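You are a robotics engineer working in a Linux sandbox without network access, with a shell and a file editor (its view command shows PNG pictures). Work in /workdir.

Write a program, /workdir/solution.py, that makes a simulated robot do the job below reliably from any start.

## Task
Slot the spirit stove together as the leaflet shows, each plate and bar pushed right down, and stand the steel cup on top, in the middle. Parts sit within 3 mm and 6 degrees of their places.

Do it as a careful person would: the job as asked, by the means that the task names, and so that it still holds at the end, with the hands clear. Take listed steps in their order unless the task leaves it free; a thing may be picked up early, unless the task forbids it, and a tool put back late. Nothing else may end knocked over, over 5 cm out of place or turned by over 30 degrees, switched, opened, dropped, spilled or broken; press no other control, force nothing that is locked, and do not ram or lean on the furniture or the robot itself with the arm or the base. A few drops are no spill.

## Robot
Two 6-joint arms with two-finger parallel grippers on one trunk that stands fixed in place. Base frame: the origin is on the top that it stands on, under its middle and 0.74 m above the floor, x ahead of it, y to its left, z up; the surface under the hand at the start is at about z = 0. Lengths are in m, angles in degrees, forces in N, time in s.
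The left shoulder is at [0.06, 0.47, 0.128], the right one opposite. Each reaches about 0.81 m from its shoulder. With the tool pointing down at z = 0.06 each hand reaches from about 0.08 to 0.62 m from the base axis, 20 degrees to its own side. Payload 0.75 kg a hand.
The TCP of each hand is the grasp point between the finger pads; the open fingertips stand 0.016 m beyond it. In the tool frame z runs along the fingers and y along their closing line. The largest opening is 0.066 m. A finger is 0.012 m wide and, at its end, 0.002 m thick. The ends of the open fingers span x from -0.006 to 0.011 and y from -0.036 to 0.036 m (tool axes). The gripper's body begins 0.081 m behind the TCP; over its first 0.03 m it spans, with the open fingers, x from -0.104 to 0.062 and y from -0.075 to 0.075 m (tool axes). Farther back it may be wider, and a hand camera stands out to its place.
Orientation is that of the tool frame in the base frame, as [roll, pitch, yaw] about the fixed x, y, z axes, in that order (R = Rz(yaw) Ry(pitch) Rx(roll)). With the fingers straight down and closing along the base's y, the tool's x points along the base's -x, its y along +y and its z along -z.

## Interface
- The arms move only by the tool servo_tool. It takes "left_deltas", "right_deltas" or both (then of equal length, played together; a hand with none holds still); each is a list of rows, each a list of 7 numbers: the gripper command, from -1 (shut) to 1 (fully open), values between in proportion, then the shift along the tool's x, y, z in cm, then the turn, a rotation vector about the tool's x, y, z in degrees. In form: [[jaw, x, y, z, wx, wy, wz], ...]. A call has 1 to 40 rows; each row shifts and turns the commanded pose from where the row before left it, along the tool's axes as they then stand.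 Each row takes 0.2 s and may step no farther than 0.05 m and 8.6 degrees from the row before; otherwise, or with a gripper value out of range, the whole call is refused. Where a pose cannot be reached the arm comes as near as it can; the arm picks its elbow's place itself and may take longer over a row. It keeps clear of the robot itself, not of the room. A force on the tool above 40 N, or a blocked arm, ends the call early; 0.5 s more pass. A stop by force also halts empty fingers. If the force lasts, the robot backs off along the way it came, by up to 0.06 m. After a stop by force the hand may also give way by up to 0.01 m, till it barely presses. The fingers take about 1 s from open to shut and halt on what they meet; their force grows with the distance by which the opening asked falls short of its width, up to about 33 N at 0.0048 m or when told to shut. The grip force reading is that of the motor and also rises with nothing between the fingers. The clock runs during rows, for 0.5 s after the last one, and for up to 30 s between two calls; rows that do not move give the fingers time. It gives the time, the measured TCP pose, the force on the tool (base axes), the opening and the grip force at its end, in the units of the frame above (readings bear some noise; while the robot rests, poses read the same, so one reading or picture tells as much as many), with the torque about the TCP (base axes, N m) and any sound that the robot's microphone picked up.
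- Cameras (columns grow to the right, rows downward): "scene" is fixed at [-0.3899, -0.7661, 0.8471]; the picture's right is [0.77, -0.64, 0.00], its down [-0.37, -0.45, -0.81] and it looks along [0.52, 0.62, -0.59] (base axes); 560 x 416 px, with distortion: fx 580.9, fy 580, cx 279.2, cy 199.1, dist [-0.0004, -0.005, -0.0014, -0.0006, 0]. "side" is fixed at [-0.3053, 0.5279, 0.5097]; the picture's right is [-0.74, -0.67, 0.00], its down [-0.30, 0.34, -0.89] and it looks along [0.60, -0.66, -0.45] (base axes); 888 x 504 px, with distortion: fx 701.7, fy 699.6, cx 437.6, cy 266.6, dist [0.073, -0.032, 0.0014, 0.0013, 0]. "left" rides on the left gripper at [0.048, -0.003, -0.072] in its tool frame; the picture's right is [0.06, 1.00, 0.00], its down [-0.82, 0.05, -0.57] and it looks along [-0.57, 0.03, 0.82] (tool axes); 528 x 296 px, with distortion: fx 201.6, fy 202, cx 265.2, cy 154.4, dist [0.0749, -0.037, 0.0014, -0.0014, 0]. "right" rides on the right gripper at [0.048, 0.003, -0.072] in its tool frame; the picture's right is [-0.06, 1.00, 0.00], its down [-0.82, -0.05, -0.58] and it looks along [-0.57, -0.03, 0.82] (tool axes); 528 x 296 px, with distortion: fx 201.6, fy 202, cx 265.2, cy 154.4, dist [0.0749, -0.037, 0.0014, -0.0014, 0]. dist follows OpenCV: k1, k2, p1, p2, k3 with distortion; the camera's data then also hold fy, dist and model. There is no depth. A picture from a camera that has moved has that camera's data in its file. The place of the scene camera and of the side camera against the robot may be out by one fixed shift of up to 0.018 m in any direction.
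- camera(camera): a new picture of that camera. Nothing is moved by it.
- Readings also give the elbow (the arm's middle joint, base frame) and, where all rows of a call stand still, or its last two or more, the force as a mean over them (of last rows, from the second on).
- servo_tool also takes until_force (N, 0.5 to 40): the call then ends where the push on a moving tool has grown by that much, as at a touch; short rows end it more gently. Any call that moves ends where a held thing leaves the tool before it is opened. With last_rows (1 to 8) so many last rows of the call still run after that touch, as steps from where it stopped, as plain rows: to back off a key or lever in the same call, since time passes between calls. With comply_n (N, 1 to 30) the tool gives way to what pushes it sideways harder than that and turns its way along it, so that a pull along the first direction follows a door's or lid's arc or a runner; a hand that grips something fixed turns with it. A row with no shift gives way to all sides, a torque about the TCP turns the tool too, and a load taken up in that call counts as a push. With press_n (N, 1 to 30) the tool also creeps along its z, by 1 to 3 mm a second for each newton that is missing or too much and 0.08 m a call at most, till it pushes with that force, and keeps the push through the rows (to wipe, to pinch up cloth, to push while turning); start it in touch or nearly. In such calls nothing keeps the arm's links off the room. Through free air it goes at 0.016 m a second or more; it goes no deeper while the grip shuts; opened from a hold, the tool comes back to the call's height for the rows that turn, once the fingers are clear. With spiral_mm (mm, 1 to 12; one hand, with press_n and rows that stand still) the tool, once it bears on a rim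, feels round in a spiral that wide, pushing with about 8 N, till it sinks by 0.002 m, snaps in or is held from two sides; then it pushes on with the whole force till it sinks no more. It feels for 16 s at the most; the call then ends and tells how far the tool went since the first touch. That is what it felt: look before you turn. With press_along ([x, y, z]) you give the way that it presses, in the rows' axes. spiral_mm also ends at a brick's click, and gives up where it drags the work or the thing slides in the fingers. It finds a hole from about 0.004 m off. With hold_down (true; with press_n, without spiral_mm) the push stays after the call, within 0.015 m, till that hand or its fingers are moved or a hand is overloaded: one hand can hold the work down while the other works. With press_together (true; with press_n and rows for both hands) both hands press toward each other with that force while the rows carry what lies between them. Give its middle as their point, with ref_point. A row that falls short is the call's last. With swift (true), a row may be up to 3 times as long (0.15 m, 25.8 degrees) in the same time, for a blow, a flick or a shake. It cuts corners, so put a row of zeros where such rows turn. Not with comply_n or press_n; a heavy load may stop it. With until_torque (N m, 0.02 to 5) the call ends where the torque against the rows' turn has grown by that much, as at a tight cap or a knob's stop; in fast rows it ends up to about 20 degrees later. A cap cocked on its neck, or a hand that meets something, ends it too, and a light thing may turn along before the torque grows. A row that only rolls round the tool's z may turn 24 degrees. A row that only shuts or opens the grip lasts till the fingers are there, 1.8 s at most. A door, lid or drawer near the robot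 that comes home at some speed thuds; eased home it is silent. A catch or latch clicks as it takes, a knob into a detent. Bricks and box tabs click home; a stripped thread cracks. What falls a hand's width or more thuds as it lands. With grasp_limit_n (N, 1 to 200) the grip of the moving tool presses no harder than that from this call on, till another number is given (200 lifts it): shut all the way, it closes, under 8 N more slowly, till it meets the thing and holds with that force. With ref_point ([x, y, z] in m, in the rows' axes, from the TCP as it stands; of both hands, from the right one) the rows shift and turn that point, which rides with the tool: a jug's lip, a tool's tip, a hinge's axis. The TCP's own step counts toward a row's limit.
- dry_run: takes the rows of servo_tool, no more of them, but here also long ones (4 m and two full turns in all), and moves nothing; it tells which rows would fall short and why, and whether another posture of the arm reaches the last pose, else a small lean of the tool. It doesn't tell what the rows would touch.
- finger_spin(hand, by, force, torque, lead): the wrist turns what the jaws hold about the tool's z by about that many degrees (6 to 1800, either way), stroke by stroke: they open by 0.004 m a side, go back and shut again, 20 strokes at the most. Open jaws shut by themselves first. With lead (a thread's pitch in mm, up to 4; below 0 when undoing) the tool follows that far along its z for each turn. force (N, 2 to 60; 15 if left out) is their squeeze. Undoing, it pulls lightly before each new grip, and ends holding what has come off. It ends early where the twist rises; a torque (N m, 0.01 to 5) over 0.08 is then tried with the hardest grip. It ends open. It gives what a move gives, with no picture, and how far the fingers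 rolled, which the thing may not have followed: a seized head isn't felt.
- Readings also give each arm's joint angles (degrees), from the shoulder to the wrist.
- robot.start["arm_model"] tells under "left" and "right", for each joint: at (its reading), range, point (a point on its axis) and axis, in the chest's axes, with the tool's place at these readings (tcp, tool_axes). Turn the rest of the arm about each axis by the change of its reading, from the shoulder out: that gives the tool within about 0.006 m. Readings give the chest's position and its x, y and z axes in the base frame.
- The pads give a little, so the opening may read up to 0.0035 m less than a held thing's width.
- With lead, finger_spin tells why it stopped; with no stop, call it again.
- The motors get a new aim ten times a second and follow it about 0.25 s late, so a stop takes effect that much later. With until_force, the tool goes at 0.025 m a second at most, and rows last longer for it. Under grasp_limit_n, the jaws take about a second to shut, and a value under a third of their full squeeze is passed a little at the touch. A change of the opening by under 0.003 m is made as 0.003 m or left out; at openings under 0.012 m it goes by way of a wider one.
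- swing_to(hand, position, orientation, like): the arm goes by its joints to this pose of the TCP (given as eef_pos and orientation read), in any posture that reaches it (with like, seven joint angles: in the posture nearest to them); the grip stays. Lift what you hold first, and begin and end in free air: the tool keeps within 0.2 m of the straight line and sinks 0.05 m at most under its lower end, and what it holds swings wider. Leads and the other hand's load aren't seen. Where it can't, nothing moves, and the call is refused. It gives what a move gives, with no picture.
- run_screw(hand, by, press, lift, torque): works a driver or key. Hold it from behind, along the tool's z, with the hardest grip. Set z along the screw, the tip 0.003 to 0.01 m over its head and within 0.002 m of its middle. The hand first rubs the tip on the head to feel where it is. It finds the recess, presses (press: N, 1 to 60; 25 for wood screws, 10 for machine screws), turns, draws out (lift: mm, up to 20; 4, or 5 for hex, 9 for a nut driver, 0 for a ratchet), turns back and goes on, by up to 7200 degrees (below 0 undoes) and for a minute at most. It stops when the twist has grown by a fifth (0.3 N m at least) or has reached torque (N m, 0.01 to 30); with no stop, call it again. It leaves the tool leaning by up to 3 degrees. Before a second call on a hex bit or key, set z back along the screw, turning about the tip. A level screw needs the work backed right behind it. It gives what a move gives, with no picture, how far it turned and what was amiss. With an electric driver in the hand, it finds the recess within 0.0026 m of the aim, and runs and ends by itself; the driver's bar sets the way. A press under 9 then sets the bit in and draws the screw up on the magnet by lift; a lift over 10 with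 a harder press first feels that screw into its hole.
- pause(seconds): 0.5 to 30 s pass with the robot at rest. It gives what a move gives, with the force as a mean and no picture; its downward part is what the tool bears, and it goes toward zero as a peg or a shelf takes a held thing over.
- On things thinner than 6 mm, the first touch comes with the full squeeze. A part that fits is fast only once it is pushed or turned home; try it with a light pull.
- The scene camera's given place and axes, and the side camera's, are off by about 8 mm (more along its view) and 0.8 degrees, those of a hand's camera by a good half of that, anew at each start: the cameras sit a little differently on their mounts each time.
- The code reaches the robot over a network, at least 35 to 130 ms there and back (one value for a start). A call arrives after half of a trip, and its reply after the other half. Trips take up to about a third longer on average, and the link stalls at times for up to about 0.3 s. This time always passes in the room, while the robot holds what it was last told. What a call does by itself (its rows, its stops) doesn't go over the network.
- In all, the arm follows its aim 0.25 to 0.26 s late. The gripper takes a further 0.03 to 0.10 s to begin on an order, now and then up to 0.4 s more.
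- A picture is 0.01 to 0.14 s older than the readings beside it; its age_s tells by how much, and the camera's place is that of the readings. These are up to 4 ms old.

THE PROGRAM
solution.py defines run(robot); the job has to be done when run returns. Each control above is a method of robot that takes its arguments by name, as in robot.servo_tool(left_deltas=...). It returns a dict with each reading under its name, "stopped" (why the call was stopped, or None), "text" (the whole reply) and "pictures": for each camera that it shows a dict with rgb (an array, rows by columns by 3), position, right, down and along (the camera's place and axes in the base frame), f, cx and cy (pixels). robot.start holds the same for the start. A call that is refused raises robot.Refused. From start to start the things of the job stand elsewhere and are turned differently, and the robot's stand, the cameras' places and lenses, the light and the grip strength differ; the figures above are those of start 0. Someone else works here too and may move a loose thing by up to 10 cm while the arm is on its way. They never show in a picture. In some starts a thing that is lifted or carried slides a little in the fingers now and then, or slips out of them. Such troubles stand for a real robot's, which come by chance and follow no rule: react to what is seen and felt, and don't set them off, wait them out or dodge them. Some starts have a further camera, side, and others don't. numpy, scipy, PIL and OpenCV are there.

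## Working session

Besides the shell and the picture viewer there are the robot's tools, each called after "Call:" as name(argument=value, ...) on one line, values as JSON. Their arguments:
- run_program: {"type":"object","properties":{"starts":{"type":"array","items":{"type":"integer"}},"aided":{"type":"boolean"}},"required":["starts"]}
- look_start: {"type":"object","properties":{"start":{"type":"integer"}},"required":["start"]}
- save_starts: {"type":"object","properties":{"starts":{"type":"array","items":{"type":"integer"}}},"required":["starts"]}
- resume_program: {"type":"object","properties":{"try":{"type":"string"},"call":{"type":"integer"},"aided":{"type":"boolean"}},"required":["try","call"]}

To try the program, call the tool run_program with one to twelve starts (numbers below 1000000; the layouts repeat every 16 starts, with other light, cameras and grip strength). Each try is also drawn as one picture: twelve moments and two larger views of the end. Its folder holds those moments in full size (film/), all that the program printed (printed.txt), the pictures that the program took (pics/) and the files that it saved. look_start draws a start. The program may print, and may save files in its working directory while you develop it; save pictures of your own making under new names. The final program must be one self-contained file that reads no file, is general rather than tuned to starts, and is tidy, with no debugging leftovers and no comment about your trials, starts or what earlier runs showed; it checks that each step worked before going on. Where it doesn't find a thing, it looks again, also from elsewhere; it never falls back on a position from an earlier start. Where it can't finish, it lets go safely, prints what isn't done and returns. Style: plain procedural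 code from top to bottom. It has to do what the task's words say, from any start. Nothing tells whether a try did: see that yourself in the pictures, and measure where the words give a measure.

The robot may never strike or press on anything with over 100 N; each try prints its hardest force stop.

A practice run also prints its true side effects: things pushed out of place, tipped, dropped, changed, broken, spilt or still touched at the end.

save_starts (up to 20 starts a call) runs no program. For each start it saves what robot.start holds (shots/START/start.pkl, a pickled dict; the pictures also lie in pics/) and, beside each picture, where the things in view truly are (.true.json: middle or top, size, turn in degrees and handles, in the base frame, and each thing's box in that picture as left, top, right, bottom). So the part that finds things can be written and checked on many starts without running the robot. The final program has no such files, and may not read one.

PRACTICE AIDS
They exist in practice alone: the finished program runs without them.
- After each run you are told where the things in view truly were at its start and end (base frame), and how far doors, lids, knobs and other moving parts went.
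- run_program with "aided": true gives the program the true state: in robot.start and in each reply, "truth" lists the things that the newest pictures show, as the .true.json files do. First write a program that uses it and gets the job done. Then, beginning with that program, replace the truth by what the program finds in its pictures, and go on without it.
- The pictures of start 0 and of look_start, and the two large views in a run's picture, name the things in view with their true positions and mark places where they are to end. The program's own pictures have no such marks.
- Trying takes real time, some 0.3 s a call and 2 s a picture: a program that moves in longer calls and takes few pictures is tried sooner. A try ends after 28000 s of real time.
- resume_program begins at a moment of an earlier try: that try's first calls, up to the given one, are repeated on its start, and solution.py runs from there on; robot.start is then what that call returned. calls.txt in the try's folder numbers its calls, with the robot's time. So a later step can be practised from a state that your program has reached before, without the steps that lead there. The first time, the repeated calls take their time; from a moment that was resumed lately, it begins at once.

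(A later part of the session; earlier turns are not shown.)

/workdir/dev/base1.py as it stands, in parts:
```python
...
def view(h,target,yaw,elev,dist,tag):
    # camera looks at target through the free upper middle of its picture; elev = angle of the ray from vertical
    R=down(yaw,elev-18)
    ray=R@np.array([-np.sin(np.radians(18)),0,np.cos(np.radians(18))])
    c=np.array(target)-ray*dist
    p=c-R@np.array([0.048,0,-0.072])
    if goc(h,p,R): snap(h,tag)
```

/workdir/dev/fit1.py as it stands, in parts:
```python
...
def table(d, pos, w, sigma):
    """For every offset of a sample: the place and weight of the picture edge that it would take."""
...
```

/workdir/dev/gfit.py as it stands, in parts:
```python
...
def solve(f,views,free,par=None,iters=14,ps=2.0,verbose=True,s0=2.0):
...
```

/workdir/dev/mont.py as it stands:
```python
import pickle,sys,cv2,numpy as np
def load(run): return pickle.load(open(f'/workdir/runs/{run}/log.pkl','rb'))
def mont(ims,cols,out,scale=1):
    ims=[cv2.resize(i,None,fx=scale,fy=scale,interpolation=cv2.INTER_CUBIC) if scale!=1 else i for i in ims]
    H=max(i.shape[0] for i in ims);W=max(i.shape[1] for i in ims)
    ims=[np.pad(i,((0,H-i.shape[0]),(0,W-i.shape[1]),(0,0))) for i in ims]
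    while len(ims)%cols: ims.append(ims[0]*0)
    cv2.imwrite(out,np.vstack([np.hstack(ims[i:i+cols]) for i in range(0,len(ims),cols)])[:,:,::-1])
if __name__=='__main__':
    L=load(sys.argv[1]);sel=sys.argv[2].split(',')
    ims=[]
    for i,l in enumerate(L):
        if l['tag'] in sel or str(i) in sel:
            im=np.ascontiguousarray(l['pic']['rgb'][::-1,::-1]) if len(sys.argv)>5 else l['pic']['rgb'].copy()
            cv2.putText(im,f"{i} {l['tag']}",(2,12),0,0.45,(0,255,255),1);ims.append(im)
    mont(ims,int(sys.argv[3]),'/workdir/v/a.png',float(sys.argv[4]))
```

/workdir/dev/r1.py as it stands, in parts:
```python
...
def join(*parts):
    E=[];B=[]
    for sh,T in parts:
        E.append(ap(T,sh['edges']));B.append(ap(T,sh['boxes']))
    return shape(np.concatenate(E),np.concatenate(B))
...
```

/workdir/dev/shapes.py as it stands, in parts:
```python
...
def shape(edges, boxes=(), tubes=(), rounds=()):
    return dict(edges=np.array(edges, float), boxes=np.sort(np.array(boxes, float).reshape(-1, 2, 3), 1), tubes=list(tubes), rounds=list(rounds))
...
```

```bash
cd /workdir/dev && export OMP_NUM_THREADS=1 OPENBLAS_NUM_THREADS=1
python3 - <<'E'
import json,glob,pickle,numpy as np
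for k in range(16):
    T={}
    for f in glob.glob(f'../shots/{k}/pics/*.true.json'):
        d=json.load(open(f));d=d if isinstance(d,list) else d.get('things',d)
        for t in d: T[(t['name'],tuple(t['centre']))]=t
    s=pickle.load(open(f'../shots/{k}/start.pkl','rb'))
    g=lambda n:' '.join('(%d,%d,%d)'%(t['centre'][0]*1000,t['centre'][1]*1000,t['yaw']) for t in T.values() if t['name']==n)
    oth=[t for t in T.values() if t['name'] not in('stove pan','plate rest','spirit burner','flame ring','steel cup','stove leaflet') and 'plate' not in t['name'] and 'bar' not in t['name']]
    print(k,'pan',g('stove pan'),'racks',g('side plate'),'B',g('spirit burner'),'R',g('flame ring'),'C',g('steel cup'),'L',g('stove leaflet'),'oth y',max([t['centre'][1] for t in oth],default=0),'top',max([t['foot_top_z'][1] for t in oth],default=0))
    print('    ',np.round(np.array(s['left_eef_pos'])*1000),np.round(np.array(s['right_eef_pos'])*1000),s['chest position'],s['arm_model']['left']['point'][1],s['arm_model']['right']['point'][1],list(s['pictures']))
E
```

```text
0 pan (250,16,-109) racks (193,217,-15) (221,-285,6) B (483,207,-16) R (394,64,-155) C (448,-224,-120) L (645,-74,-84) oth y -0.48 top 0.147
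     [344.  81. 211.] [ 381. -171.  212.] [-0.0, 0.0001, 0.1278] [0.06, 0.47, 0.0] [0.06, -0.47, 0.0] ['scene', 'right', 'left', 'side']
1 pan (317,141,-99) racks (243,351,28) (274,-146,-13) B (400,342,-72) R (458,120,-33) C (463,-11,-4) L (643,119,-92) oth y -0.33 top 0.147
     [381. 356. 246.] [290.  -1. 210.] [-0.0001, -0.0001, 0.1281] [0.06, 0.47, 0.0] [0.06, -0.47, 0.0] ['scene', 'right', 'left', 'side']
2 pan (229,6,119) racks (387,224,-5) (307,-310,19) B (176,262,-69) R (376,63,96) C (415,-122,-6) L (634,11,-95) oth y -0.48 top 0.147
     [347.  73. 211.] [ 310. -172.  280.] [0.0002, -0.0001, 0.128] [0.06, 0.47, 0.0] [0.06, -0.47, 0.0] ['scene', 'right', 'left', 'side']
3 pan (192,216,84) racks (269,438,7) (259,-22,30) B (352,311,84) R (337,214,-117) C (400,111,-162) L  oth y -0.335 top 0.265
     [321. 481. 282.] [ 396. -471.  205.] [-0.0001, -0.0001, 0.1281] [0.06, 0.47, 0.0] [0.06, -0.47, 0.0] ['scene', 'right', 'left', 'side']
4 pan (234,63,85) racks (174,314,6) (209,-174,-5) B (351,395,-177) R (370,216,143) C (404,24,-80) L (584,88,-90) oth y -0.38 top 0.147
     [279. 219. 300.] [353. -28. 211.] [-0.0001, 0.0, 0.1282] [0.06, 0.47, 0.0] [0.06, -0.47, 0.0] ['scene', 'right', 'left', 'side']
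5 pan (202,11,-83) racks (239,225,9) (280,-262,1) B (451,179,166) R (368,72,-159) C (424,-179,65) L (656,93,-90) oth y -0.48 top 0.147
     [325. 141. 212.] [ 324. -142.  213.] [-0.0, -0.0001, 0.1278] [0.06, 0.47, 0.0] [0.06, -0.47, 0.0] ['scene', 'right', 'left', 'side']
6 pan (172,201,149) racks (325,421,-22) (258,-75,4) B (382,276,-21) R (384,-115,4) C (383,74,-76) L (593,211,-88) oth y -0.28 top 0.147
     [382. 424. 242.] [290.   2. 211.] [-0.0001, -0.0, 0.128] [0.06, 0.47, 0.0] [0.06, -0.47, 0.0] ['scene', 'right', 'left', 'side']
7 pan (173,13,153) racks (272,216,26) (285,-287,-3) B (362,10,-23) R (512,172,-85) C (442,-102,-56) L (636,-99,-93) oth y -0.48 top 0.147
     [380. 174. 212.] [ 328. -133.  248.] [0.0, 0.0001, 0.1279] [0.06, 0.47, 0.0] [0.06, -0.47, 0.0] ['scene', 'right', 'left', 'side']
8 pan (321,-26,2) racks (218,224,-16) (274,-255,0) B (372,108,85) R (435,283,-42) C (427,-202,21) L (651,40,-95) oth y 0 top 0
     [392. 238. 212.] [ 337. -108.  249.] [0.0001, 0.0001, 0.1279] [0.06, 0.47, 0.0] [0.06, -0.47, 0.0] ['scene', 'right', 'left', 'side']
9 pan (223,150,0) racks (250,353,22) (272,-189,5) B (406,280,-14) R (260,-3,106) C (411,75,-10) L (591,88,-91) oth y -0.38 top 0.147
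     [316. 275. 296.] [351. -44. 211.] [-0.0001, 0.0001, 0.1281] [0.06, 0.47, 0.0] [0.06, -0.47, 0.0] ['scene', 'right', 'left', 'side']
10 pan (239,132,-91) racks (211,322,-6) (313,-158,23) B (454,284,52) R (403,166,41) C (458,18,-65) L (639,240,-89) oth y -0.33 top 0.147
     [355. 372. 314.] [290. -12. 211.] [0.0001, 0.0, 0.128] [0.06, 0.47, 0.0] [0.06, -0.47, 0.0] ['scene', 'right', 'left', 'side']
11 pan (268,5,-131) racks (315,213,5) (326,-305,-8) B (470,137,-112) R (484,-24,65) C (469,-218,109) L (649,-11,-93) oth y -0.48 top 0.147
     [332. 123. 212.] [ 305. -181.  280.] [-0.0001, -0.0, 0.1279] [0.06, 0.47, 0.0] [0.06, -0.47, 0.0] ['scene', 'right', 'left', 'side']
12 pan (220,91,173) racks (262,271,-14) (312,-140,22) B (464,306,87) R (432,172,-69) C (444,45,-96) L (646,70,-93) oth y -0.38 top 0.147
     [312. 279. 314.] [346. -77. 211.] [0.0001, -0.0001, 0.1278] [0.06, 0.47, 0.0] [0.06, -0.47, 0.0] ['scene', 'right', 'left', 'side']
13 pan (177,231,-148) racks (289,437,-2) (237,-23,36) B (407,407,82) R (365,276,-102) C (388,138,-41) L  oth y -0.23 top 0.147
     [368. 448. 320.] [290.   2. 210.] [-0.0001, -0.0001, 0.1281] [0.06, 0.47, 0.0] [0.06, -0.47, 0.0] ['scene', 'right', 'left', 'side']
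14 pan (220,101,-59) racks (171,302,-5) (164,-197,-12) B (331,385,84) R (421,85,94) C (403,-79,31) L (602,151,-90) oth y -0.38 top 0.147
     [448. 370. 212.] [345. -80. 242.] [0.0, 0.0, 0.1278] [0.06, 0.47, 0.0] [0.06, -0.47, 0.0] ['scene', 'right', 'left', 'side']
15 pan (232,173,87) racks (281,395,14) (302,-159,14) B (455,380,112) R (472,241,18) C (396,72,87) L (634,64,-88) oth y -0.33 top 0.147
     [323. 303. 304.] [290. -16. 211.] [0.0002, -0.0001, 0.128] [0.06, 0.47, 0.0] [0.06, -0.47, 0.0] ['scene', 'right', 'left', 'side']
```

```bash
mkdir -p /workdir/src && cd /workdir/src && cat > a_geometry.py <<'E'
"""Slots the spirit stove together and stands the cup on it.

The hand cameras find the things by colour and measure them by fitting edge models. A Kalman
filter joins these measurements into the places of the things and the errors of the two arms.
One hand carries each part while the other watches it go in. Lengths are in mm, angles in
radians, and poses are 4 x 4 matrices.
"""
import cv2
import numpy as np
from numpy.linalg import inv, norm
from scipy.spatial.transform import Rotation

DEG = np.pi / 180
HANDS = ('left', 'right')
OTHER = {'left': 'right', 'right': 'left'}
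ARMS = {}
THINGS = {}
STATE = {}


# ---------------------------------------------------------------- poses

def pose(x=0, y=0, z=0, yaw=0, pitch=0):
    c, s, cp, sp = np.cos(yaw), np.sin(yaw), np.cos(pitch), np.sin(pitch)
    return np.array([[c * cp, -s, c * sp, x], [s * cp, c, s * sp, y], [-sp, 0, cp, z], [0, 0, 0, 1]])


def displaced(twist):
    """The pose for a rotation vector followed by a shift, six numbers in all."""
    T = pose(*twist[3:])
    T[:3, :3] = Rotation.from_rotvec(twist[:3]).as_matrix()
    return T


def twist_of(T):
    return np.r_[Rotation.from_matrix(T[:3, :3]).as_rotvec(), T[:3, 3]]


def adjoint(T):
    """Turns a small twist in the frame T into one in the frame that T is given in."""
    A = np.zeros((6, 6))
    A[:3, :3] = A[3:, 3:] = T[:3, :3]
    A[3:, :3] = np.cross(T[:3, 3], T[:3, :3].T).T
    return A


def moved(T, points):
    return points @ T[:3, :3].T + T[:3, 3]


def spread(turn, shift):
    """Covariance of a twist from its deviations in degrees and mm."""
    return np.diag(np.r_[np.ones(3) * turn * DEG, np.ones(3) * shift] ** 2)


# ---------------------------------------------------------------- shapes

def grid(xs, ys, zs):
    return np.stack(np.meshgrid(xs, ys, zs), -1).reshape(-1, 3).astype(float)


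def around(radius, z, count=40):
    a = np.arange(count) * 2 * np.pi / count
    return np.c_[radius * np.cos(a), radius * np.sin(a), np.full(count, z)]


def loop(points):
    return list(np.stack([points, np.roll(points, -1, 0)], 1))


def circles(*sizes):
    return [edge for radius, z in sizes for edge in loop(around(radius, z))]


def rectangle(x, y):
    return [(-x, -y), (x, -y), (x, y), (-x, y)]


def prism(outline, axis, low, high):
    a, b = (np.insert(np.array(outline, float), axis, end, 1) for end in (low, high))
    return loop(a) + loop(b) + list(np.stack([a, b], 1))


def make_shape(size, edges, boxes=(), tubes=(), marks=(), turns=2, tinted=False):
    """A model: half length, half width and height; edges; solid boxes and tubes (inner and outer
    radius, foot, top); colour marks (colour, weight, points); in how many turns it looks alike."""
    return dict(size=np.array(size, float), edges=np.array(edges, float), tubes=tubes, marks=marks, turns=turns,
                boxes=np.sort(np.array(boxes, float).reshape(-1, 2, 3), 1), tinted=tinted)


def channels(places, half, foot, top):
    """Edges and boxes of the pairs of chamfered rails that a plate stands between."""
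    edges, boxes = [], []
    for y in places:
        for s in (-1, 1):
            section = [(1.8, foot), (1.8, top - 2), (3.8, top), (6.9, top), (6.9, foot)]
            edges += prism([(y + s * a, z) for a, z in section], 0, -half, half)
            boxes += [[(-half, y + s * a, foot), (half, y + s * 6.9, z)] for a, z in section[1:3]]
    return edges, boxes


def pan_shape():
    edges, boxes = channels((-60, 60), 30, 6, 22)
    edges += prism(rectangle(71, 81.5), 2, 0, 14)
    edges += circles((32.8, 6), (32.8, 13), (30.8, 13), (28.7, 11), (28.7, 6))
    for inset, z in ((3, 14), (5, 12), (5, 6)):
        edges += loop(np.insert(rectangle(71 - inset, 81.5 - inset), 2, z, 1))
        for s in (-1, 1):
            boxes += [[(s * 71, -81.5, 0), (s * (71 - inset), 81.5, z)], [(-71, s * 81.5, 0), (71, s * (81.5 - inset), z)]]
    boxes += [[(-71, -81.5, 0), (71, 81.5, 6)]]
    along = np.linspace(-1, 1, 5)
    inside = np.r_[grid(along * 65, (-76, 76), 10), grid((-65, 65), along * 76, 10), grid((-40, 40), (-40, 0, 40), 10)]
    outside = np.r_[grid(along * 65, (-90, 90), 10), grid((-80, 80), along * 76, 10)]
    return make_shape((71, 81.5, 16), edges, boxes, [(30.8, 32.8, 0, 13), (28.7, 32.8, 0, 11)],
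                      [('dark', 1, inside), ('dark', -1, outside)], tinted=True)


def rack_shape():
    edges, boxes = channels((-50, 0, 50), 54.8, 12, 21)
    return make_shape((55, 70, 21), edges + prism(rectangle(54.8, 69.8), 2, 0, 12), boxes + [[(-55, -70, 0), (55, 70, 12)]])


def plate_shape(half, height, colour, top, bottom, holes=()):
    """A plate 3 mm thick with chamfered cuts (middle, half width, depth) in its top and bottom."""
    def side(cuts):
        points = [(-half, 0)]
        for x, w, d in cuts:
            points += [(x - w - 2, 0), (x - w, 2), (x - w, d), (x + w, d), (x + w, 2), (x + w + 2, 0)]
        return points + [(half, 0)]

    outline = side(bottom) + [(x, height - z) for x, z in side(top)[::-1]]
    edges = prism(outline, 1, -1.5, 1.5)
    edges += [e for x, z in holes for y in (-1.5, 1.5) for e in loop(around(4, y, 10)[:, [0, 2, 1]] + (x, 0, z))]
    xs = sorted({round(x, 2) for x, z in outline})
    boxes = []
    for a, b in zip(xs, xs[1:]):
        low, high = (np.interp((a + b) / 2, *zip(*side(cuts))) for cuts in (bottom, top))
        boxes.append([(max(a - 0.2, -half), -1.5, low), (min(b + 0.2, half), 1.5, height - high)])
    xs, zs = np.linspace(5 - half, half - 5, 8), (height - 2, height * 0.6)
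    if colour == 'grey':
        marks = [(colour, 0.5, grid(xs, 0, height))]
    else:
        marks = [(colour, 1, grid(xs, 0, zs)), (colour, -0.5, grid((-half - 7, half + 7), 0, zs))]
    return make_shape((half, 1.5, height), edges, boxes, marks=marks)


def make_shapes():
    notch, cross = [(0, 2, 7)], [(0, 2, 13.7)]
    side = plate_shape(65, 76, 'green', [(-50, 2, 38.7), *notch, (50, 2, 38.7)], [],
                       [(x, z) for x in (-28, -14, 14, 28) for z in (32, 56)])
    return {
        'pan': pan_shape(), 'first rack': rack_shape(), 'second rack': rack_shape(),
        'first side plate': side, 'second side plate': side,
        'vent plate': plate_shape(75, 76, 'grey', notch, [(-60, 2, 38.5), (60, 2, 38.5)],
                                  [(x, z) for x in range(-36, 37, 18) for z in (22, 40)]),
        'door plate': plate_shape(75, 76, 'grey', notch, [(-60, 2, 38.5), (0, 28, 42), (60, 2, 38.5)]),
        'long bar': plate_shape(72, 26, 'red', cross, [(-60, 2, 7), (60, 2, 7)]),
        'short bar': plate_shape(62, 26, 'dark', [], [(-50, 2, 7), *cross, (50, 2, 7)]),
        'burner': make_shape((28, 28, 38), circles((28, 0), (28, 27.8), (26, 30), (21, 30), (21, 37), (19.8, 38), (14, 38)),
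                             tubes=[(0, 28, 0, 27.8), (0, 21, 30, 37), (0, 26, 27.8, 30), (0, 19.8, 37, 38)], turns=24,
                             marks=[('gold', 1, np.r_[around(22, 30, 10), around(10, 30, 4)]), ('gold', -1, around(42, 20, 12))]),
        'flame ring': make_shape((25.5, 25.5, 16), circles((25.5, 0), (25.5, 16), (22, 16), (22, 0)),
                                 tubes=[(22, 25.5, 0, 16)], turns=24,
                                 marks=[('grey', 1.5, around(23.7, 16, 24)), ('grey', -0.8, around(15, 16, 10)),
                                        ('grey', -0.8, around(33, 16, 16))]),
        'cup': make_shape((32, 32, 70), circles((32, 0), (32, 70), (30.5, 70), (30.5, 3)),
                          tubes=[(30.5, 32, 0, 70), (0, 32, 0, 3)], turns=24,
                          marks=[('grey', 1, np.r_[around(28, 70, 16), around(12, 70, 4)]), ('grey', -1, around(38, 70, 16))]),
    }


def finger_edges(width):
    """The outline of the two fingertips that the hand's own camera sees, in the tool frame."""
    one = np.array([[(13.2, 9.7, -5.2), (9, 0.8, 15.6)], [(7, 0.03, 15.6), (-1, -0.1, 15.2)],
                    [(-1, -0.1, 15.2), (-10.4, 2.4, -11.2)]]) + (0, width / 2, 0)
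    return np.r_[one, one * (1, -1, 1)]


def hand_shape(width):
    """Rough boxes round a gripper, for what it hides from the other hand's camera."""
    boxes = [[(-66, -78, -135), (64, 78, -78)], [(-106, -35, -150), (40, 35, -78)], [(-40, -40, -230), (40, 40, -130)]]
    for s in (-1, 1):
        for half, thick, z in ((9, 7, 17), (13, 13, 4), (18, 24, -12), (25, 40, -30)):
            boxes.append([(3 - half, s * (width / 2 - 1), -80), (3 + half, s * (width / 2 + thick), z)])
    return make_shape((0, 0, 0), [], boxes)


def hidden(shape, points, eye):
    """Which of the points the solid hides from the eye, all in the solid's frame."""
    d = eye - points
    d = np.where(np.abs(d) < 1e-6, 1e-6, d)
    a = (shape['boxes'][None, :, 0] + 0.15 - points[:, None]) / d[:, None]
    b = (shape['boxes'][None, :, 1] - 0.15 - points[:, None]) / d[:, None]
    out = (np.maximum(np.minimum(a, b).max(2), 0) < np.minimum(np.maximum(a, b).min(2), 1)).any(1)
    for inner, outer, foot, top in shape['tubes']:
        a, b = (foot + 0.15 - points[:, 2]) / d[:, 2], (top - 0.15 - points[:, 2]) / d[:, 2]
        a, b = np.maximum(np.minimum(a, b), 0), np.minimum(np.maximum(a, b), 1)
        nearest = np.clip(-(points[:, :2] * d[:, :2]).sum(1) / (d[:, :2] ** 2).sum(1), a, b)
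        at_a, at_b, least = (norm(points[:, :2] + t[:, None] * d[:, :2], axis=1) for t in (a, b, nearest))
        out |= (a < b) & (least < outer - 0.25) & (np.maximum(at_a, at_b) > inner + 0.15)
    return out


E
cat > b_belief.py <<'E'
# ---------------------------------------------------------------- arms and what is known of them

AXES = (2, 1, 1, 2, 1, 2)
LEAST = np.array([-150, -98, 24, -110, 14, -167]) * DEG
MOST = np.array([150, 65, 168, 110, 121, 167]) * DEG


def arm_frames(hand, q):
    """The frames of waist, shoulder, elbow, forearm, wrist and tool for the joint angles q."""
    arm = ARMS[hand]
    upper, fore, tool = arm['lengths']
    frames = [pose(*arm['shoulder'], yaw=q[0])]
    for link in (pose(pitch=q[1] + arm['lean']), pose(z=upper, pitch=q[2] - arm['lean']),
                 pose(z=fore, yaw=q[3]), pose(pitch=q[4]), pose(z=tool, yaw=q[5])):
        frames.append(frames[-1] @ link)
    return np.array(frames)


def arm_joints(hand, T):
    """Joint angles for a tool pose, elbow up; the arm comes out straight if it is too far."""
    arm = ARMS[hand]
    upper, fore, tool = arm['lengths']
    w = T[:3, 3] - tool * T[:3, 2] - arm['shoulder']
    bend = np.arccos(np.clip((w @ w - upper ** 2 - fore ** 2) / (2 * upper * fore), -1, 1))
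    rise = np.arctan2(np.hypot(w[0], w[1]), w[2]) - np.arctan2(fore * np.sin(bend), upper + fore * np.cos(bend))
    waist = np.arctan2(w[1], w[0])
    R = pose(yaw=waist, pitch=rise + bend)[:3, :3].T @ T[:3, :3]
    return np.array([waist, rise - arm['lean'], bend + arm['lean'], np.arctan2(R[1, 2], R[0, 2]),
                     np.arccos(np.clip(R[2, 2], -1, 1)), np.arctan2(R[2, 1], -R[2, 0])])


def joint_screws(hand, q):
    """The twist of each joint, and the torque (N m) that the arm's weight puts on it."""
    frames = arm_frames(hand, q)
    axes, at = frames[range(6), :3, AXES], frames[:, :3, 3]
    lumps = np.array([at[2], at[3], 0.55 * at[3] + 0.45 * at[5]])
    levers = np.array([(lumps[first:] - at[j]).sum(0) for j, first in enumerate((0, 0, 1, 2, 2, 2))])
    weight = 0.009 * (axes[:, 1] * levers[:, 0] - axes[:, 0] * levers[:, 1])
    return np.c_[axes, np.cross(at, axes)].T, weight


def joint_errors(hand, q):
    """How far the joints truly stand from their readings: a fixed offset and a sag."""
    error = ARMS[hand]['error']
    return error[:6] + error[6:] * joint_screws(hand, q)[1]


def readings_for(hand, T):
    """The joint readings at which the gripper truly has the pose T."""
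    q = arm_joints(hand, T @ inv(THINGS[hand + ' gripper']['pose']))
    return q - joint_errors(hand, q)


def located(name, joints=None):
    """A thing's pose, and how it changes with the filter's numbers. Things ride on one another."""
    if name is None:
        return np.eye(4), np.zeros((6, len(STATE['cov'])))
    if name in HANDS:
        q = (joints or STATE['joints'])[name]
        screws, weight = joint_screws(name, q)
        change = located(None)[1]
        change[:, ARMS[name]['slot']] = np.c_[screws, screws * weight]
        return arm_frames(name, q + joint_errors(name, q))[-1], change
    thing = THINGS[name]
    T, change = located(thing['on'], joints)
    T = T @ thing['pose']
    change[:, thing['slot']] = adjoint(T)
    return T, change


def where(name, joints=None):
    return located(name, joints)[0]


def carried_by(name):
    return [other for other, thing in THINGS.items() if thing['on'] == name and thing['shape']]


def known(name):
    """Whether the thing, or what it rides on, has been found."""
    return name is None or name in HANDS or (THINGS[name]['pose'] is not None and known(THINGS[name]['on']))


def assign(name, on, T, cov):
    """Notes that a thing has the pose T on another, and forgets what was known of it before."""
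    thing = THINGS[name]
    thing.update(on=on, pose=T)
    STATE['cov'][thing['slot']] = STATE['cov'][:, thing['slot']] = 0
    loosen(name, cov)


def loosen(name, cov):
    slot = THINGS[name]['slot']
    STATE['cov'][slot, slot] += cov


def learn(change, pull, info):
    """Kalman update with a measurement of a twist, given in information form."""
    cov = STATE['cov']
    gain = cov @ change.T @ inv(np.eye(6) + info @ change @ cov @ change.T)
    step = gain @ pull
    cov = cov - gain @ info @ change @ cov
    STATE['cov'] = (cov + cov.T) / 2
    for arm in ARMS.values():
        arm['error'] = arm['error'] + step[arm['slot']]
    for thing in THINGS.values():
        if thing['pose'] is not None:
            thing['pose'] = thing['pose'] @ displaced(step[thing['slot']])


def age_belief(joints):
    """What the arm model leaves unexplained at a gripper fades as the posture changes."""
    for hand, arm in ARMS.items():
        gripper = THINGS[hand + ' gripper']
        keep = 0.95 * np.exp(-norm(joints[hand] - arm['seen at']) / (40 * DEG))
        arm['seen at'] = joints[hand]
        gripper['pose'] = displaced(twist_of(gripper['pose']) * keep)
        STATE['cov'][gripper['slot']] *= keep
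        STATE['cov'][:, gripper['slot']] *= keep
        loosen(hand + ' gripper', spread(0.2, 0.45) * (1 - keep ** 2))


def read_pose(reply, hand):
    T = pose(*np.array(reply[hand + '_eef_pos']) * 1000)
    T[:3, :3] = Rotation.from_euler('xyz', reply[hand + '_orientation'], degrees=True).as_matrix()
    return T


def note(reply):
    """Keeps the readings of a reply."""
    STATE['joints'] = {hand: arm_joints(hand, read_pose(reply, hand)) for hand in HANDS}
    for hand, arm in ARMS.items():
        arm.update(width=reply[hand + '_width'] * 1000, push=reply[hand + '_force'][2])
    return reply


def set_up(robot):
    start = robot.start
    shapes = make_shapes()
    names = list(shapes) + [hand + part for hand in HANDS for part in (' gripper', ' camera')]
    STATE.update(robot=robot, cov=np.zeros((24 + 6 * len(names),) * 2))
    for i, name in enumerate(names):
        THINGS[name] = dict(shape=shapes.get(name), on=None, pose=None, slot=slice(24 + 6 * i, 30 + 6 * i))
    for i, hand in enumerate(HANDS):
        model = start['arm_model'][hand]
        chain = np.array([model['point'][1], model['point'][3], model['point'][5], model['tcp']]) * 1000
        links = np.diff(chain, axis=0)
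        outward = np.cross(model['axis'][1], (0, 0, 1))
        slot = slice(12 * i, 12 * i + 12)
        ARMS[hand] = dict(shoulder=chain[0] + np.array(start['chest position']) * 1000, lengths=norm(links, axis=1),
                          lean=np.arctan2(links[0] @ outward, links[0, 2]) - model['at'][1] * DEG, slot=slot,
                          error=np.zeros(12), way=np.zeros(6), opening=66)
        ARMS[hand]['seen at'] = np.zeros(6)
        STATE['cov'][slot, slot] = np.diag((np.array([1, 1, 1, 2.2, 2.2, 2.2, 0, 0.2, 0.3, 1.5, 1.5, 0]) * DEG) ** 2)
        picture = start['pictures'][hand]
        u, _, v = np.linalg.svd(np.c_[picture['right'], picture['down'], picture['along']])
        camera = pose(*np.array(picture['position']) * 1000)
        camera[:3, :3] = u @ v
        assign(hand + ' gripper', hand, np.eye(4), spread(0.2, 0.45))
        assign(hand + ' camera', hand + ' gripper', inv(read_pose(start, hand)) @ camera, spread(0.45, np.array([3, 3, 6])))
    for rack, parts in (('first rack', ('long bar', 'first side plate', 'vent plate')),
                        ('second rack', ('short bar', 'door plate', 'second side plate'))):
        for part, y in zip(parts, (-50, 0, 50)):
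            assign(part, rack, pose(0, y, 12), spread(np.array([0.4, 0.1, 0.15]), np.array([0.7, 0.2, 0.1])))
    note(start)


E
cat > c_vision.py <<'E'
# ---------------------------------------------------------------- measuring in pictures

ON_TABLE = spread(np.array([0.08, 0.08, 40]), np.array([80, 80, 0.15]))
PUSHED = spread(np.array([0, 0, 2]), np.array([3.5, 3.5, 0]))
SHIFTED = spread(2, 2.5)


def project(shot, points):
    """Pixels of points given in the camera's frame."""
    z = np.maximum(points[..., 2], 1)
    x, y = points[..., 0] / z, points[..., 1] / z
    r = np.minimum(x * x + y * y, 2.6)
    k = shot['dist']
    scale = 1 + k[0] * r + k[1] * r * r
    return np.stack([shot['f'] * (x * scale + 2 * k[2] * x * y + k[3] * (r + 2 * x * x)) + shot['cx'],
                     shot['fy'] * (y * scale + k[2] * (r + 2 * y * y) + 2 * k[3] * x * y) + shot['cy']], -1)


def pick(image, pixels, border=cv2.BORDER_CONSTANT, blend=cv2.INTER_LINEAR):
    return cv2.remap(image, pixels.astype(np.float32), None, blend, borderMode=border)


def edge_samples(shot, shape, T, solids, gap):
    """Points every few pixels along the edges in view. T and the solids' poses are in the camera's frame."""
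    eye = inv(T)[:3, 3]
    edges = [shape['edges']]
    for _, radius, foot, top in shape['tubes'][:2]:
        for s in (-1, 1):
            a = np.arctan2(eye[1], eye[0]) + s * np.arccos(radius / max(np.hypot(eye[0], eye[1]), radius))
            edges.append([[(radius * np.cos(a), radius * np.sin(a), z) for z in (foot, top)]])
    edges = moved(T, np.concatenate(edges))
    run = edges[:, 1] - edges[:, 0]
    count = np.clip(np.round(norm(run, axis=1) * shot['f'] / norm(edges.mean(1), axis=1) / gap), 1, 80).astype(int)
    k = np.repeat(np.arange(len(edges)), count)
    step = run[k] / count[k, None]
    points = edges[k, 0] + step * (np.arange(len(k)) - np.repeat(np.cumsum(count) - count, count) + 0.5)[:, None]
    pixels = project(shot, points)
    along = project(shot, points + step / 2) - project(shot, points - step / 2)
    length = norm(along, axis=1)
    seen = (points[:, 2] > 15) & (length > 0.3) & (pick(shot['free'], pixels[None])[0] > 0.99)
    for solid, at in solids:
        back = inv(at)
        seen[seen] = ~hidden(solid, moved(back, points[seen]), back[:3, 3])
    points, length = points[seen], length[seen]
    normal = along[seen, ::-1] * (1, -1) / length[:, None]
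    inward = np.full(len(points), np.nan)
    if shape['tinted']:
        aside = np.c_[normal * points[:, 2:] / shot['f'], np.zeros(len(points))]
        before, after = (hidden(shape, moved(inv(T), 3 * (points + s * aside)), eye) for s in (-1, 1))
        inward = after.astype(float) - before
    return points, pixels[seen], normal, length, inward


def picture_edges(shot, pixels, normal, inward, reach):
    """Places and strengths of the picture's edges along each sample's normal, every half pixel.
    On the pan's outline they count only where wood gives way to grey, which shadows do not."""
    d = np.arange(-reach - 1.5, reach + 1.6, 0.5)
    line = pixels[:, None] + d[None, :, None] * normal[:, None]
    aside = normal[:, None, ::-1] * (1, -1)
    colour = sum(pick(shot['image'], line + s * aside, cv2.BORDER_REPLICATE, cv2.INTER_CUBIC) for s in (-1, 0, 1)) / 3
    colour = np.maximum(colour, 0)
    slope = norm(colour[:, 2:] - colour[:, :-2], axis=2)
    a, b, c = slope[:, 1:-3], slope[:, 2:-2], slope[:, 3:-1]
    peak = (b > a) & (b >= c)
    place = d[3:-3] + 0.25 * (a - c) / np.minimum(a - 2 * b + c, -1e-6) * peak
    strength = peak * b * b / (b * b + 0.64 * (colour[:, 3:-3].mean(2) + 4))
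    grey = np.log((colour[..., 2] + 10) / (colour[..., 0] + 10)) / 0.4
    jump = grey[:, 6:] - grey[:, :-6]
    outline, inner = np.abs(inward) == 1, inward == 0
    strength[outline] *= 0.1 + 1.4 * np.clip(jump[outline] * inward[outline, None], 0, 1)
    strength[inner] *= 0.15 + 0.85 * np.exp(-(jump[inner] / 0.7) ** 2)
    return place, strength


def nearest_edges(place, strength, reach, blur):
    """For every offset of each sample: the place and weight of the picture edge that it would take."""
    d = np.arange(-reach, reach + 0.1, 0.5)
    taken, weight = place.copy(), np.zeros_like(strength)
    most = min(int(6 * blur), len(d) - 1)
    for k in range(-most, most + 1):
        source, target = slice(max(k, 0), len(d) + min(k, 0)), slice(max(-k, 0), len(d) + min(-k, 0))
        offer = strength[:, source] * np.exp(-0.5 * ((place[:, source] - d[target]) / blur) ** 2)
        taken[:, target] = np.where(offer > weight[:, target], place[:, source], taken[:, target])
        weight[:, target] = np.maximum(offer, weight[:, target])
    weight[:, [0, -1]] = 0
    return taken, weight


def fit_edges(shot, members, T0, cov, solids=()):
    """Fits a rigid group of shapes to the picture from many starts round the pose T0.
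    Gives the twist from T0, its information, the share of edge found and the length in view."""
    rng = np.random.default_rng(0)
    size, axes = np.linalg.eigh(cov)
    root = axes * np.sqrt(np.maximum(size, 1e-12))
    x = np.zeros(6)
    for stage in range(3):
        T = T0 @ displaced(root @ x)
        placed = [(shape, T @ local) for shape, local in members]
        samples = [edge_samples(shot, shape, at, placed + list(solids), 4 if stage < 2 else 3) for shape, at in placed]
        points, pixels, normal, length, inward = (np.concatenate(column) for column in zip(*samples))
        if length.sum() < 40:
            return dict(twist=np.zeros(6), info=np.zeros((6, 6)), share=0, length=0)
        push = np.stack([((project(shot, points + e) - pixels) * normal).sum(1) * 20 for e in np.eye(3) / 20], 1)
        by_twist = np.c_[np.cross(points, push), push] @ adjoint(T)
        slope = by_twist @ root
        doubt = np.median(norm(slope, axis=1))
        if stage == 0:
            starts = np.r_[[x], rng.normal(size=(300, 6)) * 1.2]
            reach, blurs = int(np.clip(3 * doubt + 3, 6, 40)), [b for b in (6, 3.5) if b < doubt] + [2, 1.2, 0.8]
        elif stage == 1:
            near = inv(np.eye(6) + slope.T @ slope / len(slope) * 6 / min(doubt, 3) ** 2)
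            starts, reach, blurs = np.r_[[x], rng.multivariate_normal(x, near, 120)], 8, [1.2, 0.8]
        else:
            starts, reach, blurs = x[None], 3, [0.8, 0.7]
        place, strength = picture_edges(shot, pixels, normal, inward, reach)
        each = np.arange(len(slope))
        squares = (slope[:, :, None] * slope[:, None]).reshape(-1, 36)
        for blur in blurs:
            taken, weight = nearest_edges(place, strength * length[:, None] / 12, reach, blur)
            for _ in range(3):
                k = np.clip((((starts - x) @ slope.T + reach) * 2 + 0.5).astype(int), 0, 4 * reach)
                w = weight[each, k] / (0.6 * blur) ** 2
                pull = (w * (taken[each, k] + slope @ x)) @ slope
                starts = np.linalg.solve((w @ squares).reshape(-1, 6, 6) + np.eye(6), pull[..., None])[..., 0]
            order = np.argsort(0.5 * (starts ** 2).sum(1) - w.sum(1) * blur ** 2)
            starts, w = starts[order[:max(len(starts) // 2, 1)]], w[order[0]]
        x = starts[0]
    return dict(twist=root @ x, info=(by_twist * w[:, None]).T @ by_twist, length=length.sum(),
                share=w.sum() * 0.42 ** 2 * 12 / length.sum())


def free_view(shot):
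    """1 where the picture is not taken up by the hand's own fingers."""
    rows, columns = shot['rgb'].shape[:2]
    free = np.zeros((rows, columns), np.uint8)
    free[3:-3, 3:-3] = 1
    if shot['widths']:
        tips = project(shot, moved(inv(THINGS[shot['hand'] + ' camera']['pose']), finger_edges(shot['widths'][shot['hand']])))
        for (back, corner), _, (heel, pad) in tips.reshape(2, 3, 2, 2):
            knee = corner + 2.2 * (back - corner)
            out = np.array([np.sign(back[0] - corner[0]) * columns, 0])
            foot = heel + 5 * (pad - heel)
            cv2.fillPoly(free, [np.array([heel, corner, knee, knee + out, foot + out, foot]).round().astype(np.int32)], 0)
        free = cv2.erode(free, np.ones((7, 7)))
    return free.astype(np.float32)


def find_fingers(shot):
    """The fingertips tell how the camera truly sits on the gripper."""
    camera = THINGS[shot['hand'] + ' camera']
    change = located(None)[1]
    change[:, camera['slot']] = -adjoint(camera['pose'])
    cov = change @ STATE['cov'] @ change.T + spread(0.1, 0.5)
    fingers = make_shape((0, 0, 0), finger_edges(shot['widths'][shot['hand']]))
    fit = fit_edges(dict(shot, free=free_view(dict(shot, widths=None))), [(fingers, np.eye(4))], inv(camera['pose']), cov)
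    if fit['share'] > 0.65:
        learn(change, (fit['info'] + inv(cov)) @ fit['twist'] / 2, fit['info'] / 2)
    return fit['share'] > 0.65


def make_shot(hand, picture):
    shot = dict(picture, hand=hand, joints=STATE['joints'], widths={h: ARMS[h]['width'] for h in HANDS},
                image=cv2.GaussianBlur(picture['rgb'].astype(np.float32), (0, 0), 0.5))
    shot['free'] = free_view(shot)
    return shot


def fit_thing(shot, name, slack, trust=None):
    """Fits a thing, with all that rides on it, allowing it that much slack from where it should be."""
    hand, joints = shot['hand'], shot['joints']
    camera, camera_change = located(hand + ' camera', joints)
    T, change = located(name, joints)
    change = adjoint(inv(T)) @ (change - camera_change)
    cov = change @ STATE['cov'] @ change.T + slack
    if trust is not None:
        cov = inv(inv(cov) + trust)
    group = [name] + carried_by(name)
    members = [(THINGS[n]['shape'], inv(T) @ where(n, joints)) for n in group]
    solids = [(THINGS[n]['shape'], inv(camera) @ where(n, joints)) for n in THINGS
              if THINGS[n]['shape'] and n not in group and known(n)]
    solids.append((hand_shape(shot['widths'][OTHER[hand]]), inv(camera) @ where(OTHER[hand] + ' gripper', joints)))
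    fit = fit_edges(shot, members, inv(camera) @ T, cov, solids)
    return dict(fit, change=change, pull=(fit['info'] + inv(cov)) @ fit['twist'])


def measure(shot, name, slack):
    """Measures a thing where it should be. False if the picture does not show it there."""
    fit = fit_thing(shot, name, slack)
    if fit['share'] < 0.45:
        return False
    cov = fit['change'] @ STATE['cov'] @ fit['change'].T
    unmoved = inv(inv(cov) + fit['info']) @ fit['pull']
    strain = unmoved - fit['twist']
    if strain @ fit['info'] @ strain + unmoved @ inv(cov) @ unmoved > 30:
        loosen(name, slack + np.outer(fit['twist'], fit['twist']) * (np.outer(np.diag(slack), np.diag(slack)) > 0))
    learn(fit['change'], fit['pull'], fit['info'])
    return True


# ---------------------------------------------------------------- finding things by colour

CELL = 3
TABLE_X, TABLE_Y = np.arange(-60, 720, CELL), np.arange(-600, 760, CELL)


def table_view(shot, image, z):
    """An image laid out on the level plane at height z."""
    camera = where(shot['hand'] + ' camera', shot['joints'])
    points = moved(inv(camera), np.stack(np.meshgrid(TABLE_X, TABLE_Y, [z], indexing='ij'), -1)[:, :, 0])
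    return pick(image, np.where(points[..., 2:] > 15, project(shot, points), -9))


def colour_maps(shot):
    """How much each pixel has of the things' colours, judged against the wood of the table."""
    light = np.log(cv2.GaussianBlur(shot['image'], (0, 0), 0.5) + 6)
    wood = table_view(shot, shot['free'], 0) > 0.99
    wood &= (TABLE_X[:, None] > 60) & (TABLE_X[:, None] < 500)
    light = light - np.median(table_view(shot, light, 0)[wood], axis=0)
    blue, green = light[..., 2] - light[..., 0], light[..., 1] - light[..., 0]
    maps = dict(grey=blue / 0.45, dark=np.minimum(blue / 0.35, -light.mean(2) / 0.35), red=(-green - 0.15) / 0.3,
                green=np.minimum((green - 0.08) / 0.12, (green - 0.5 * blue - 0.08) / 0.15),
                gold=np.minimum((-blue - 0.25) / 0.3, (green + 0.35) / 0.15))
    return {colour: (np.clip(value, 0, 1) * shot['free']).astype(np.float32) for colour, value in maps.items()}


def likely_places(shot, name):
    """The best few (score, pose) for a thing on the table, going by its colour marks."""
    maps = colour_maps(shot)
    marks = list(THINGS[name]['shape']['marks'])
    for part in carried_by(name):
        marks += [(colour, weight, moved(THINGS[part]['pose'], points)) for colour, weight, points in THINGS[part]['shape']['marks']]
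    layers = {key: table_view(shot, maps[key[0]], key[1])
              for key in {(colour, round(p[2])) for colour, _, points in marks for p in points}}
    rim = 42
    rows, columns = len(TABLE_X) - 2 * rim, len(TABLE_Y) - 2 * rim
    best, best_yaw = np.full((rows, columns), -9.0), np.zeros((rows, columns))
    for yaw in [0] if THINGS[name]['shape']['turns'] > 2 else np.arange(0, 360, 6) * DEG:
        score = np.zeros((rows, columns), np.float32)
        for colour, weight, points in marks:
            for x, y, z in moved(pose(yaw=yaw), points):
                i, j = rim + round(x / CELL), rim + round(y / CELL)
                score += layers[colour, round(z)][i:i + rows, j:j + columns] * np.float32(weight / len(points))
        best_yaw[score > best] = yaw
        best = np.maximum(best, score)
    best /= sum(weight for _, weight, _ in marks if weight > 0) or 1
    places = []
    for _ in range(3):
        i, j = np.unravel_index(best.argmax(), best.shape)
        places.append((best[i, j], pose(TABLE_X[rim + i], TABLE_Y[rim + j], 0, best_yaw[i, j])))
        best[max(i - 8, 0):i + 9, max(j - 8, 0):j + 9] = -9
    return places


def detect(shots, name):
    """Looks for a thing all over the table in these pictures, and notes its place if it is there."""
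    thing, before = THINGS[name], dict(THINGS[name])
    others = [where(n)[:2, 3] for n in carried_by(None) if n != name and known(n)]
    places = [(score, T, shot) for shot in shots for score, T in likely_places(shot, name)
              if score > 0.2 and all(norm(T[:2, 3] - other) > 45 for other in others)]
    cov, found = STATE['cov'].copy(), []
    for score, T, shot in sorted(places, key=lambda place: -place[0])[:4]:
        assign(name, None, T, ON_TABLE)
        ray = (inv(T) @ where(shot['hand'] + ' camera', shot['joints']))[:3, 3]
        trust = np.diag([0, 0, (4 * DEG) ** -2, 0, 0, 0])
        trust[3:, 3:] = (np.eye(3) - np.outer(ray, ray) / (ray @ ray)) / 4 ** 2
        fit = fit_thing(shot, name, 0, trust)
        if fit['share'] > 0.45:
            found.append((score * fit['share'], T, shot, fit))
    if not found:
        thing.update(before)
        STATE['cov'] = cov
        return False
    _, T, shot, fit = max(found, key=lambda entry: entry[0])
    assign(name, None, T, ON_TABLE)
    age_belief(shot['joints'])
    learn(fit['change'], fit['pull'], fit['info'])
    return True


def find_handle(shot):
    """Adds up, for every direction from the cup's middle, how much it looks like the top of the handle."""
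    grey = colour_maps(shot)['grey']
    camera = inv(where(shot['hand'] + ' camera', shot['joints']))
    middle = where('cup')[:2, 3]
    for i in range(len(STATE['handle'])):
        at = camera @ pose(*middle, yaw=i * 3 * DEG)
        left, bar, right = (pick(grey, project(shot, moved(at, grid(range(37, 53, 3), y, 62)))[None]) for y in (-7, 0, 7))
        STATE['handle'][i] += np.mean(np.maximum(bar - np.maximum(left, right), 0))


E
cd /workdir/dev && cat > t1.py <<'E'
import sys,pickle,time,numpy as np
for f in('a_geometry','b_belief','c_vision'): exec(open(f'/workdir/src/{f}.py').read())
from mont import *
np.set_printoptions(precision=2,suppress=True,linewidth=170)
class R: pass
_fit=fit_edges
def fit_edges(*a,**k):
    o=_fit(*a,**k);LAST.append(o);return o
LAST=[]
def tru(truth,name):
    m={'pan':'stove pan','first rack':'plate rest','second rack':'plate rest','burner':'spirit burner','cup':'steel cup'}
    ts=[t for t in truth if t['name']==m.get(name,name)]
    if 'rack' in name: ts=sorted(ts,key=lambda t:t['centre'][1]*(-1 if name[0]=='f' else 1))
    t=ts[0];T=pose(t['centre'][0]*1000,t['centre'][1]*1000,0,t['yaw']*DEG)
    return T@pose(x=-14) if name=='cup' else T@pose(yaw=90*DEG)
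if __name__=='__main__':
  for k in range(16):
    r=R();r.start=pickle.load(open(f'../shots/{k}/start.pkl','rb'));set_up(r);out=[]
    for h in HANDS:
        M=THINGS[h+' camera']['pose'];ok=find_fingers(make_shot(h,r.start['pictures'][h]))
        out+=[round(LAST[-1]['share'],2),twist_of(inv(M)@THINGS[h+' camera']['pose'])*([57.3]*3+[1]*3)]
    print(k,*out)
  print(ARMS)
  mont([(make_shot(h,r.start['pictures'][h])['free'][...,None]*0.6+0.4)*255*(r.start['pictures'][h]['rgb']/255)**0.5 for h in HANDS],2,'/workdir/v/a.png')
E
export OMP_NUM_THREADS=1 OPENBLAS_NUM_THREADS=1; python3 t1.py
```

```text
0 0.96 [ 0.09 -0.01 -0.15 -0.51 -0.81 -3.4 ] 0.96 [-0.04 -0.12  0.57 -0.87 -0.59 -1.99]
1 0.97 [-0.03  0.19  0.01  4.16  1.27 -4.73] 0.89 [ 0.06 -0.03  0.08  0.85  1.08 -1.73]
2 0.88 [0.02 0.11 0.06 1.72 0.46 8.12] 0.96 [ 0.04  0.19 -0.27  5.9   1.49 -0.04]
3 0.95 [-0.05  0.17 -0.12  2.35  2.41 -6.9 ] 0.95 [ 0.   -0.19  0.46 -1.19  0.1  -7.11]
4 0.94 [ 0.02  0.1  -0.78 -1.96  1.58 -5.53] 0.95 [ 0.11 -0.05 -0.05  1.18 -3.49  1.7 ]
5 0.97 [-0.06  0.09 -0.08 -1.97 -0.61  5.47] 0.96 [ 0.24  0.08 -0.43  2.69 -1.59 -0.85]
6 0.96 [-0.01 -0.11  0.81 -3.46  2.48 -1.28] 0.93 [-0.19 -0.06  0.07  1.61  5.87 -3.86]
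7 0.97 [ 0.03  0.2   0.04 -0.39 -1.66 11.56] 0.96 [-0.11 -0.31  0.44 -4.01  0.97  0.73]
8 0.95 [-0.02  0.14  0.1   0.54  3.98  2.88] 0.93 [-0.03  0.11  0.07  1.34 -0.01  4.67]
9 0.82 [-0.15 -0.32  0.75 -4.67  0.83  1.11] 0.94 [-0.03 -0.12 -0.21 -2.7  -4.25  3.35]
10 0.95 [0.05 0.27 0.1  3.18 1.45 7.69] 0.96 [  0.16  -0.2    0.26  -3.41  -3.71 -10.97]
11 0.94 [ 0.04  0.12 -0.17 -0.73  0.34 -4.69] 0.94 [ 0.    0.14 -0.33  1.77 -1.    5.96]
12 0.92 [-0.14 -0.16  0.46 -2.84  4.65 11.25] 0.96 [ 0.17  0.02  0.2   0.61 -3.85 -6.03]
13 0.97 [ 0.06 -0.23 -0.11 -6.15  0.35 13.22] 0.93 [ 0.06 -0.11  0.21 -2.91 -2.64  5.66]
14 0.96 [ 0.08  0.16  0.16 -1.39 -0.51  5.75] 0.96 [-0.22  0.16  0.13  4.68  1.69  7.6 ]
15 0.96 [ 0.13  0.05  0.27 -0.27 -3.13 -1.78] 0.91 [ 0.02 -0.26 -0.16 -2.71 -1.97  0.11]
{'left': {'shoulder': array([ 60.2, 469.9, 128. ]), 'lengths': array([305.89, 299.96, 199.81]), 'lean': np.float64(0.19599233395691296), 'slot': slice(0, 12, None), 'error': array([0., 0., 0., 0., 0., 0., 0., 0., 0., 0., 0., 0.]), 'way': array([0., 0., 0., 0., 0., 0.]), 'opening': 66, 'seen at': array([0., 0., 0., 0., 0., 0.]), 'width': 65.9, 'push': 0.3}, 'right': {'shoulder': array([  60.2, -470.1,  128. ]), 'lengths': array([305.84, 300.06, 199.82]), 'lean': np.float64(0.19579216471391825), 'slot': slice(12, 24, None), 'error': array([0., 0., 0., 0., 0., 0., 0., 0., 0., 0., 0., 0.]), 'way': array([0., 0., 0., 0., 0., 0.]), 'opening': 66, 'seen at': array([0., 0., 0., 0., 0., 0.]), 'width': 65.9, 'push': 0.0}}[ WARN:0@0.895] global loadsave.cpp:1063 imwrite_ Unsupported depth image for selected encoder is fallbacked to CV_8U.
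```

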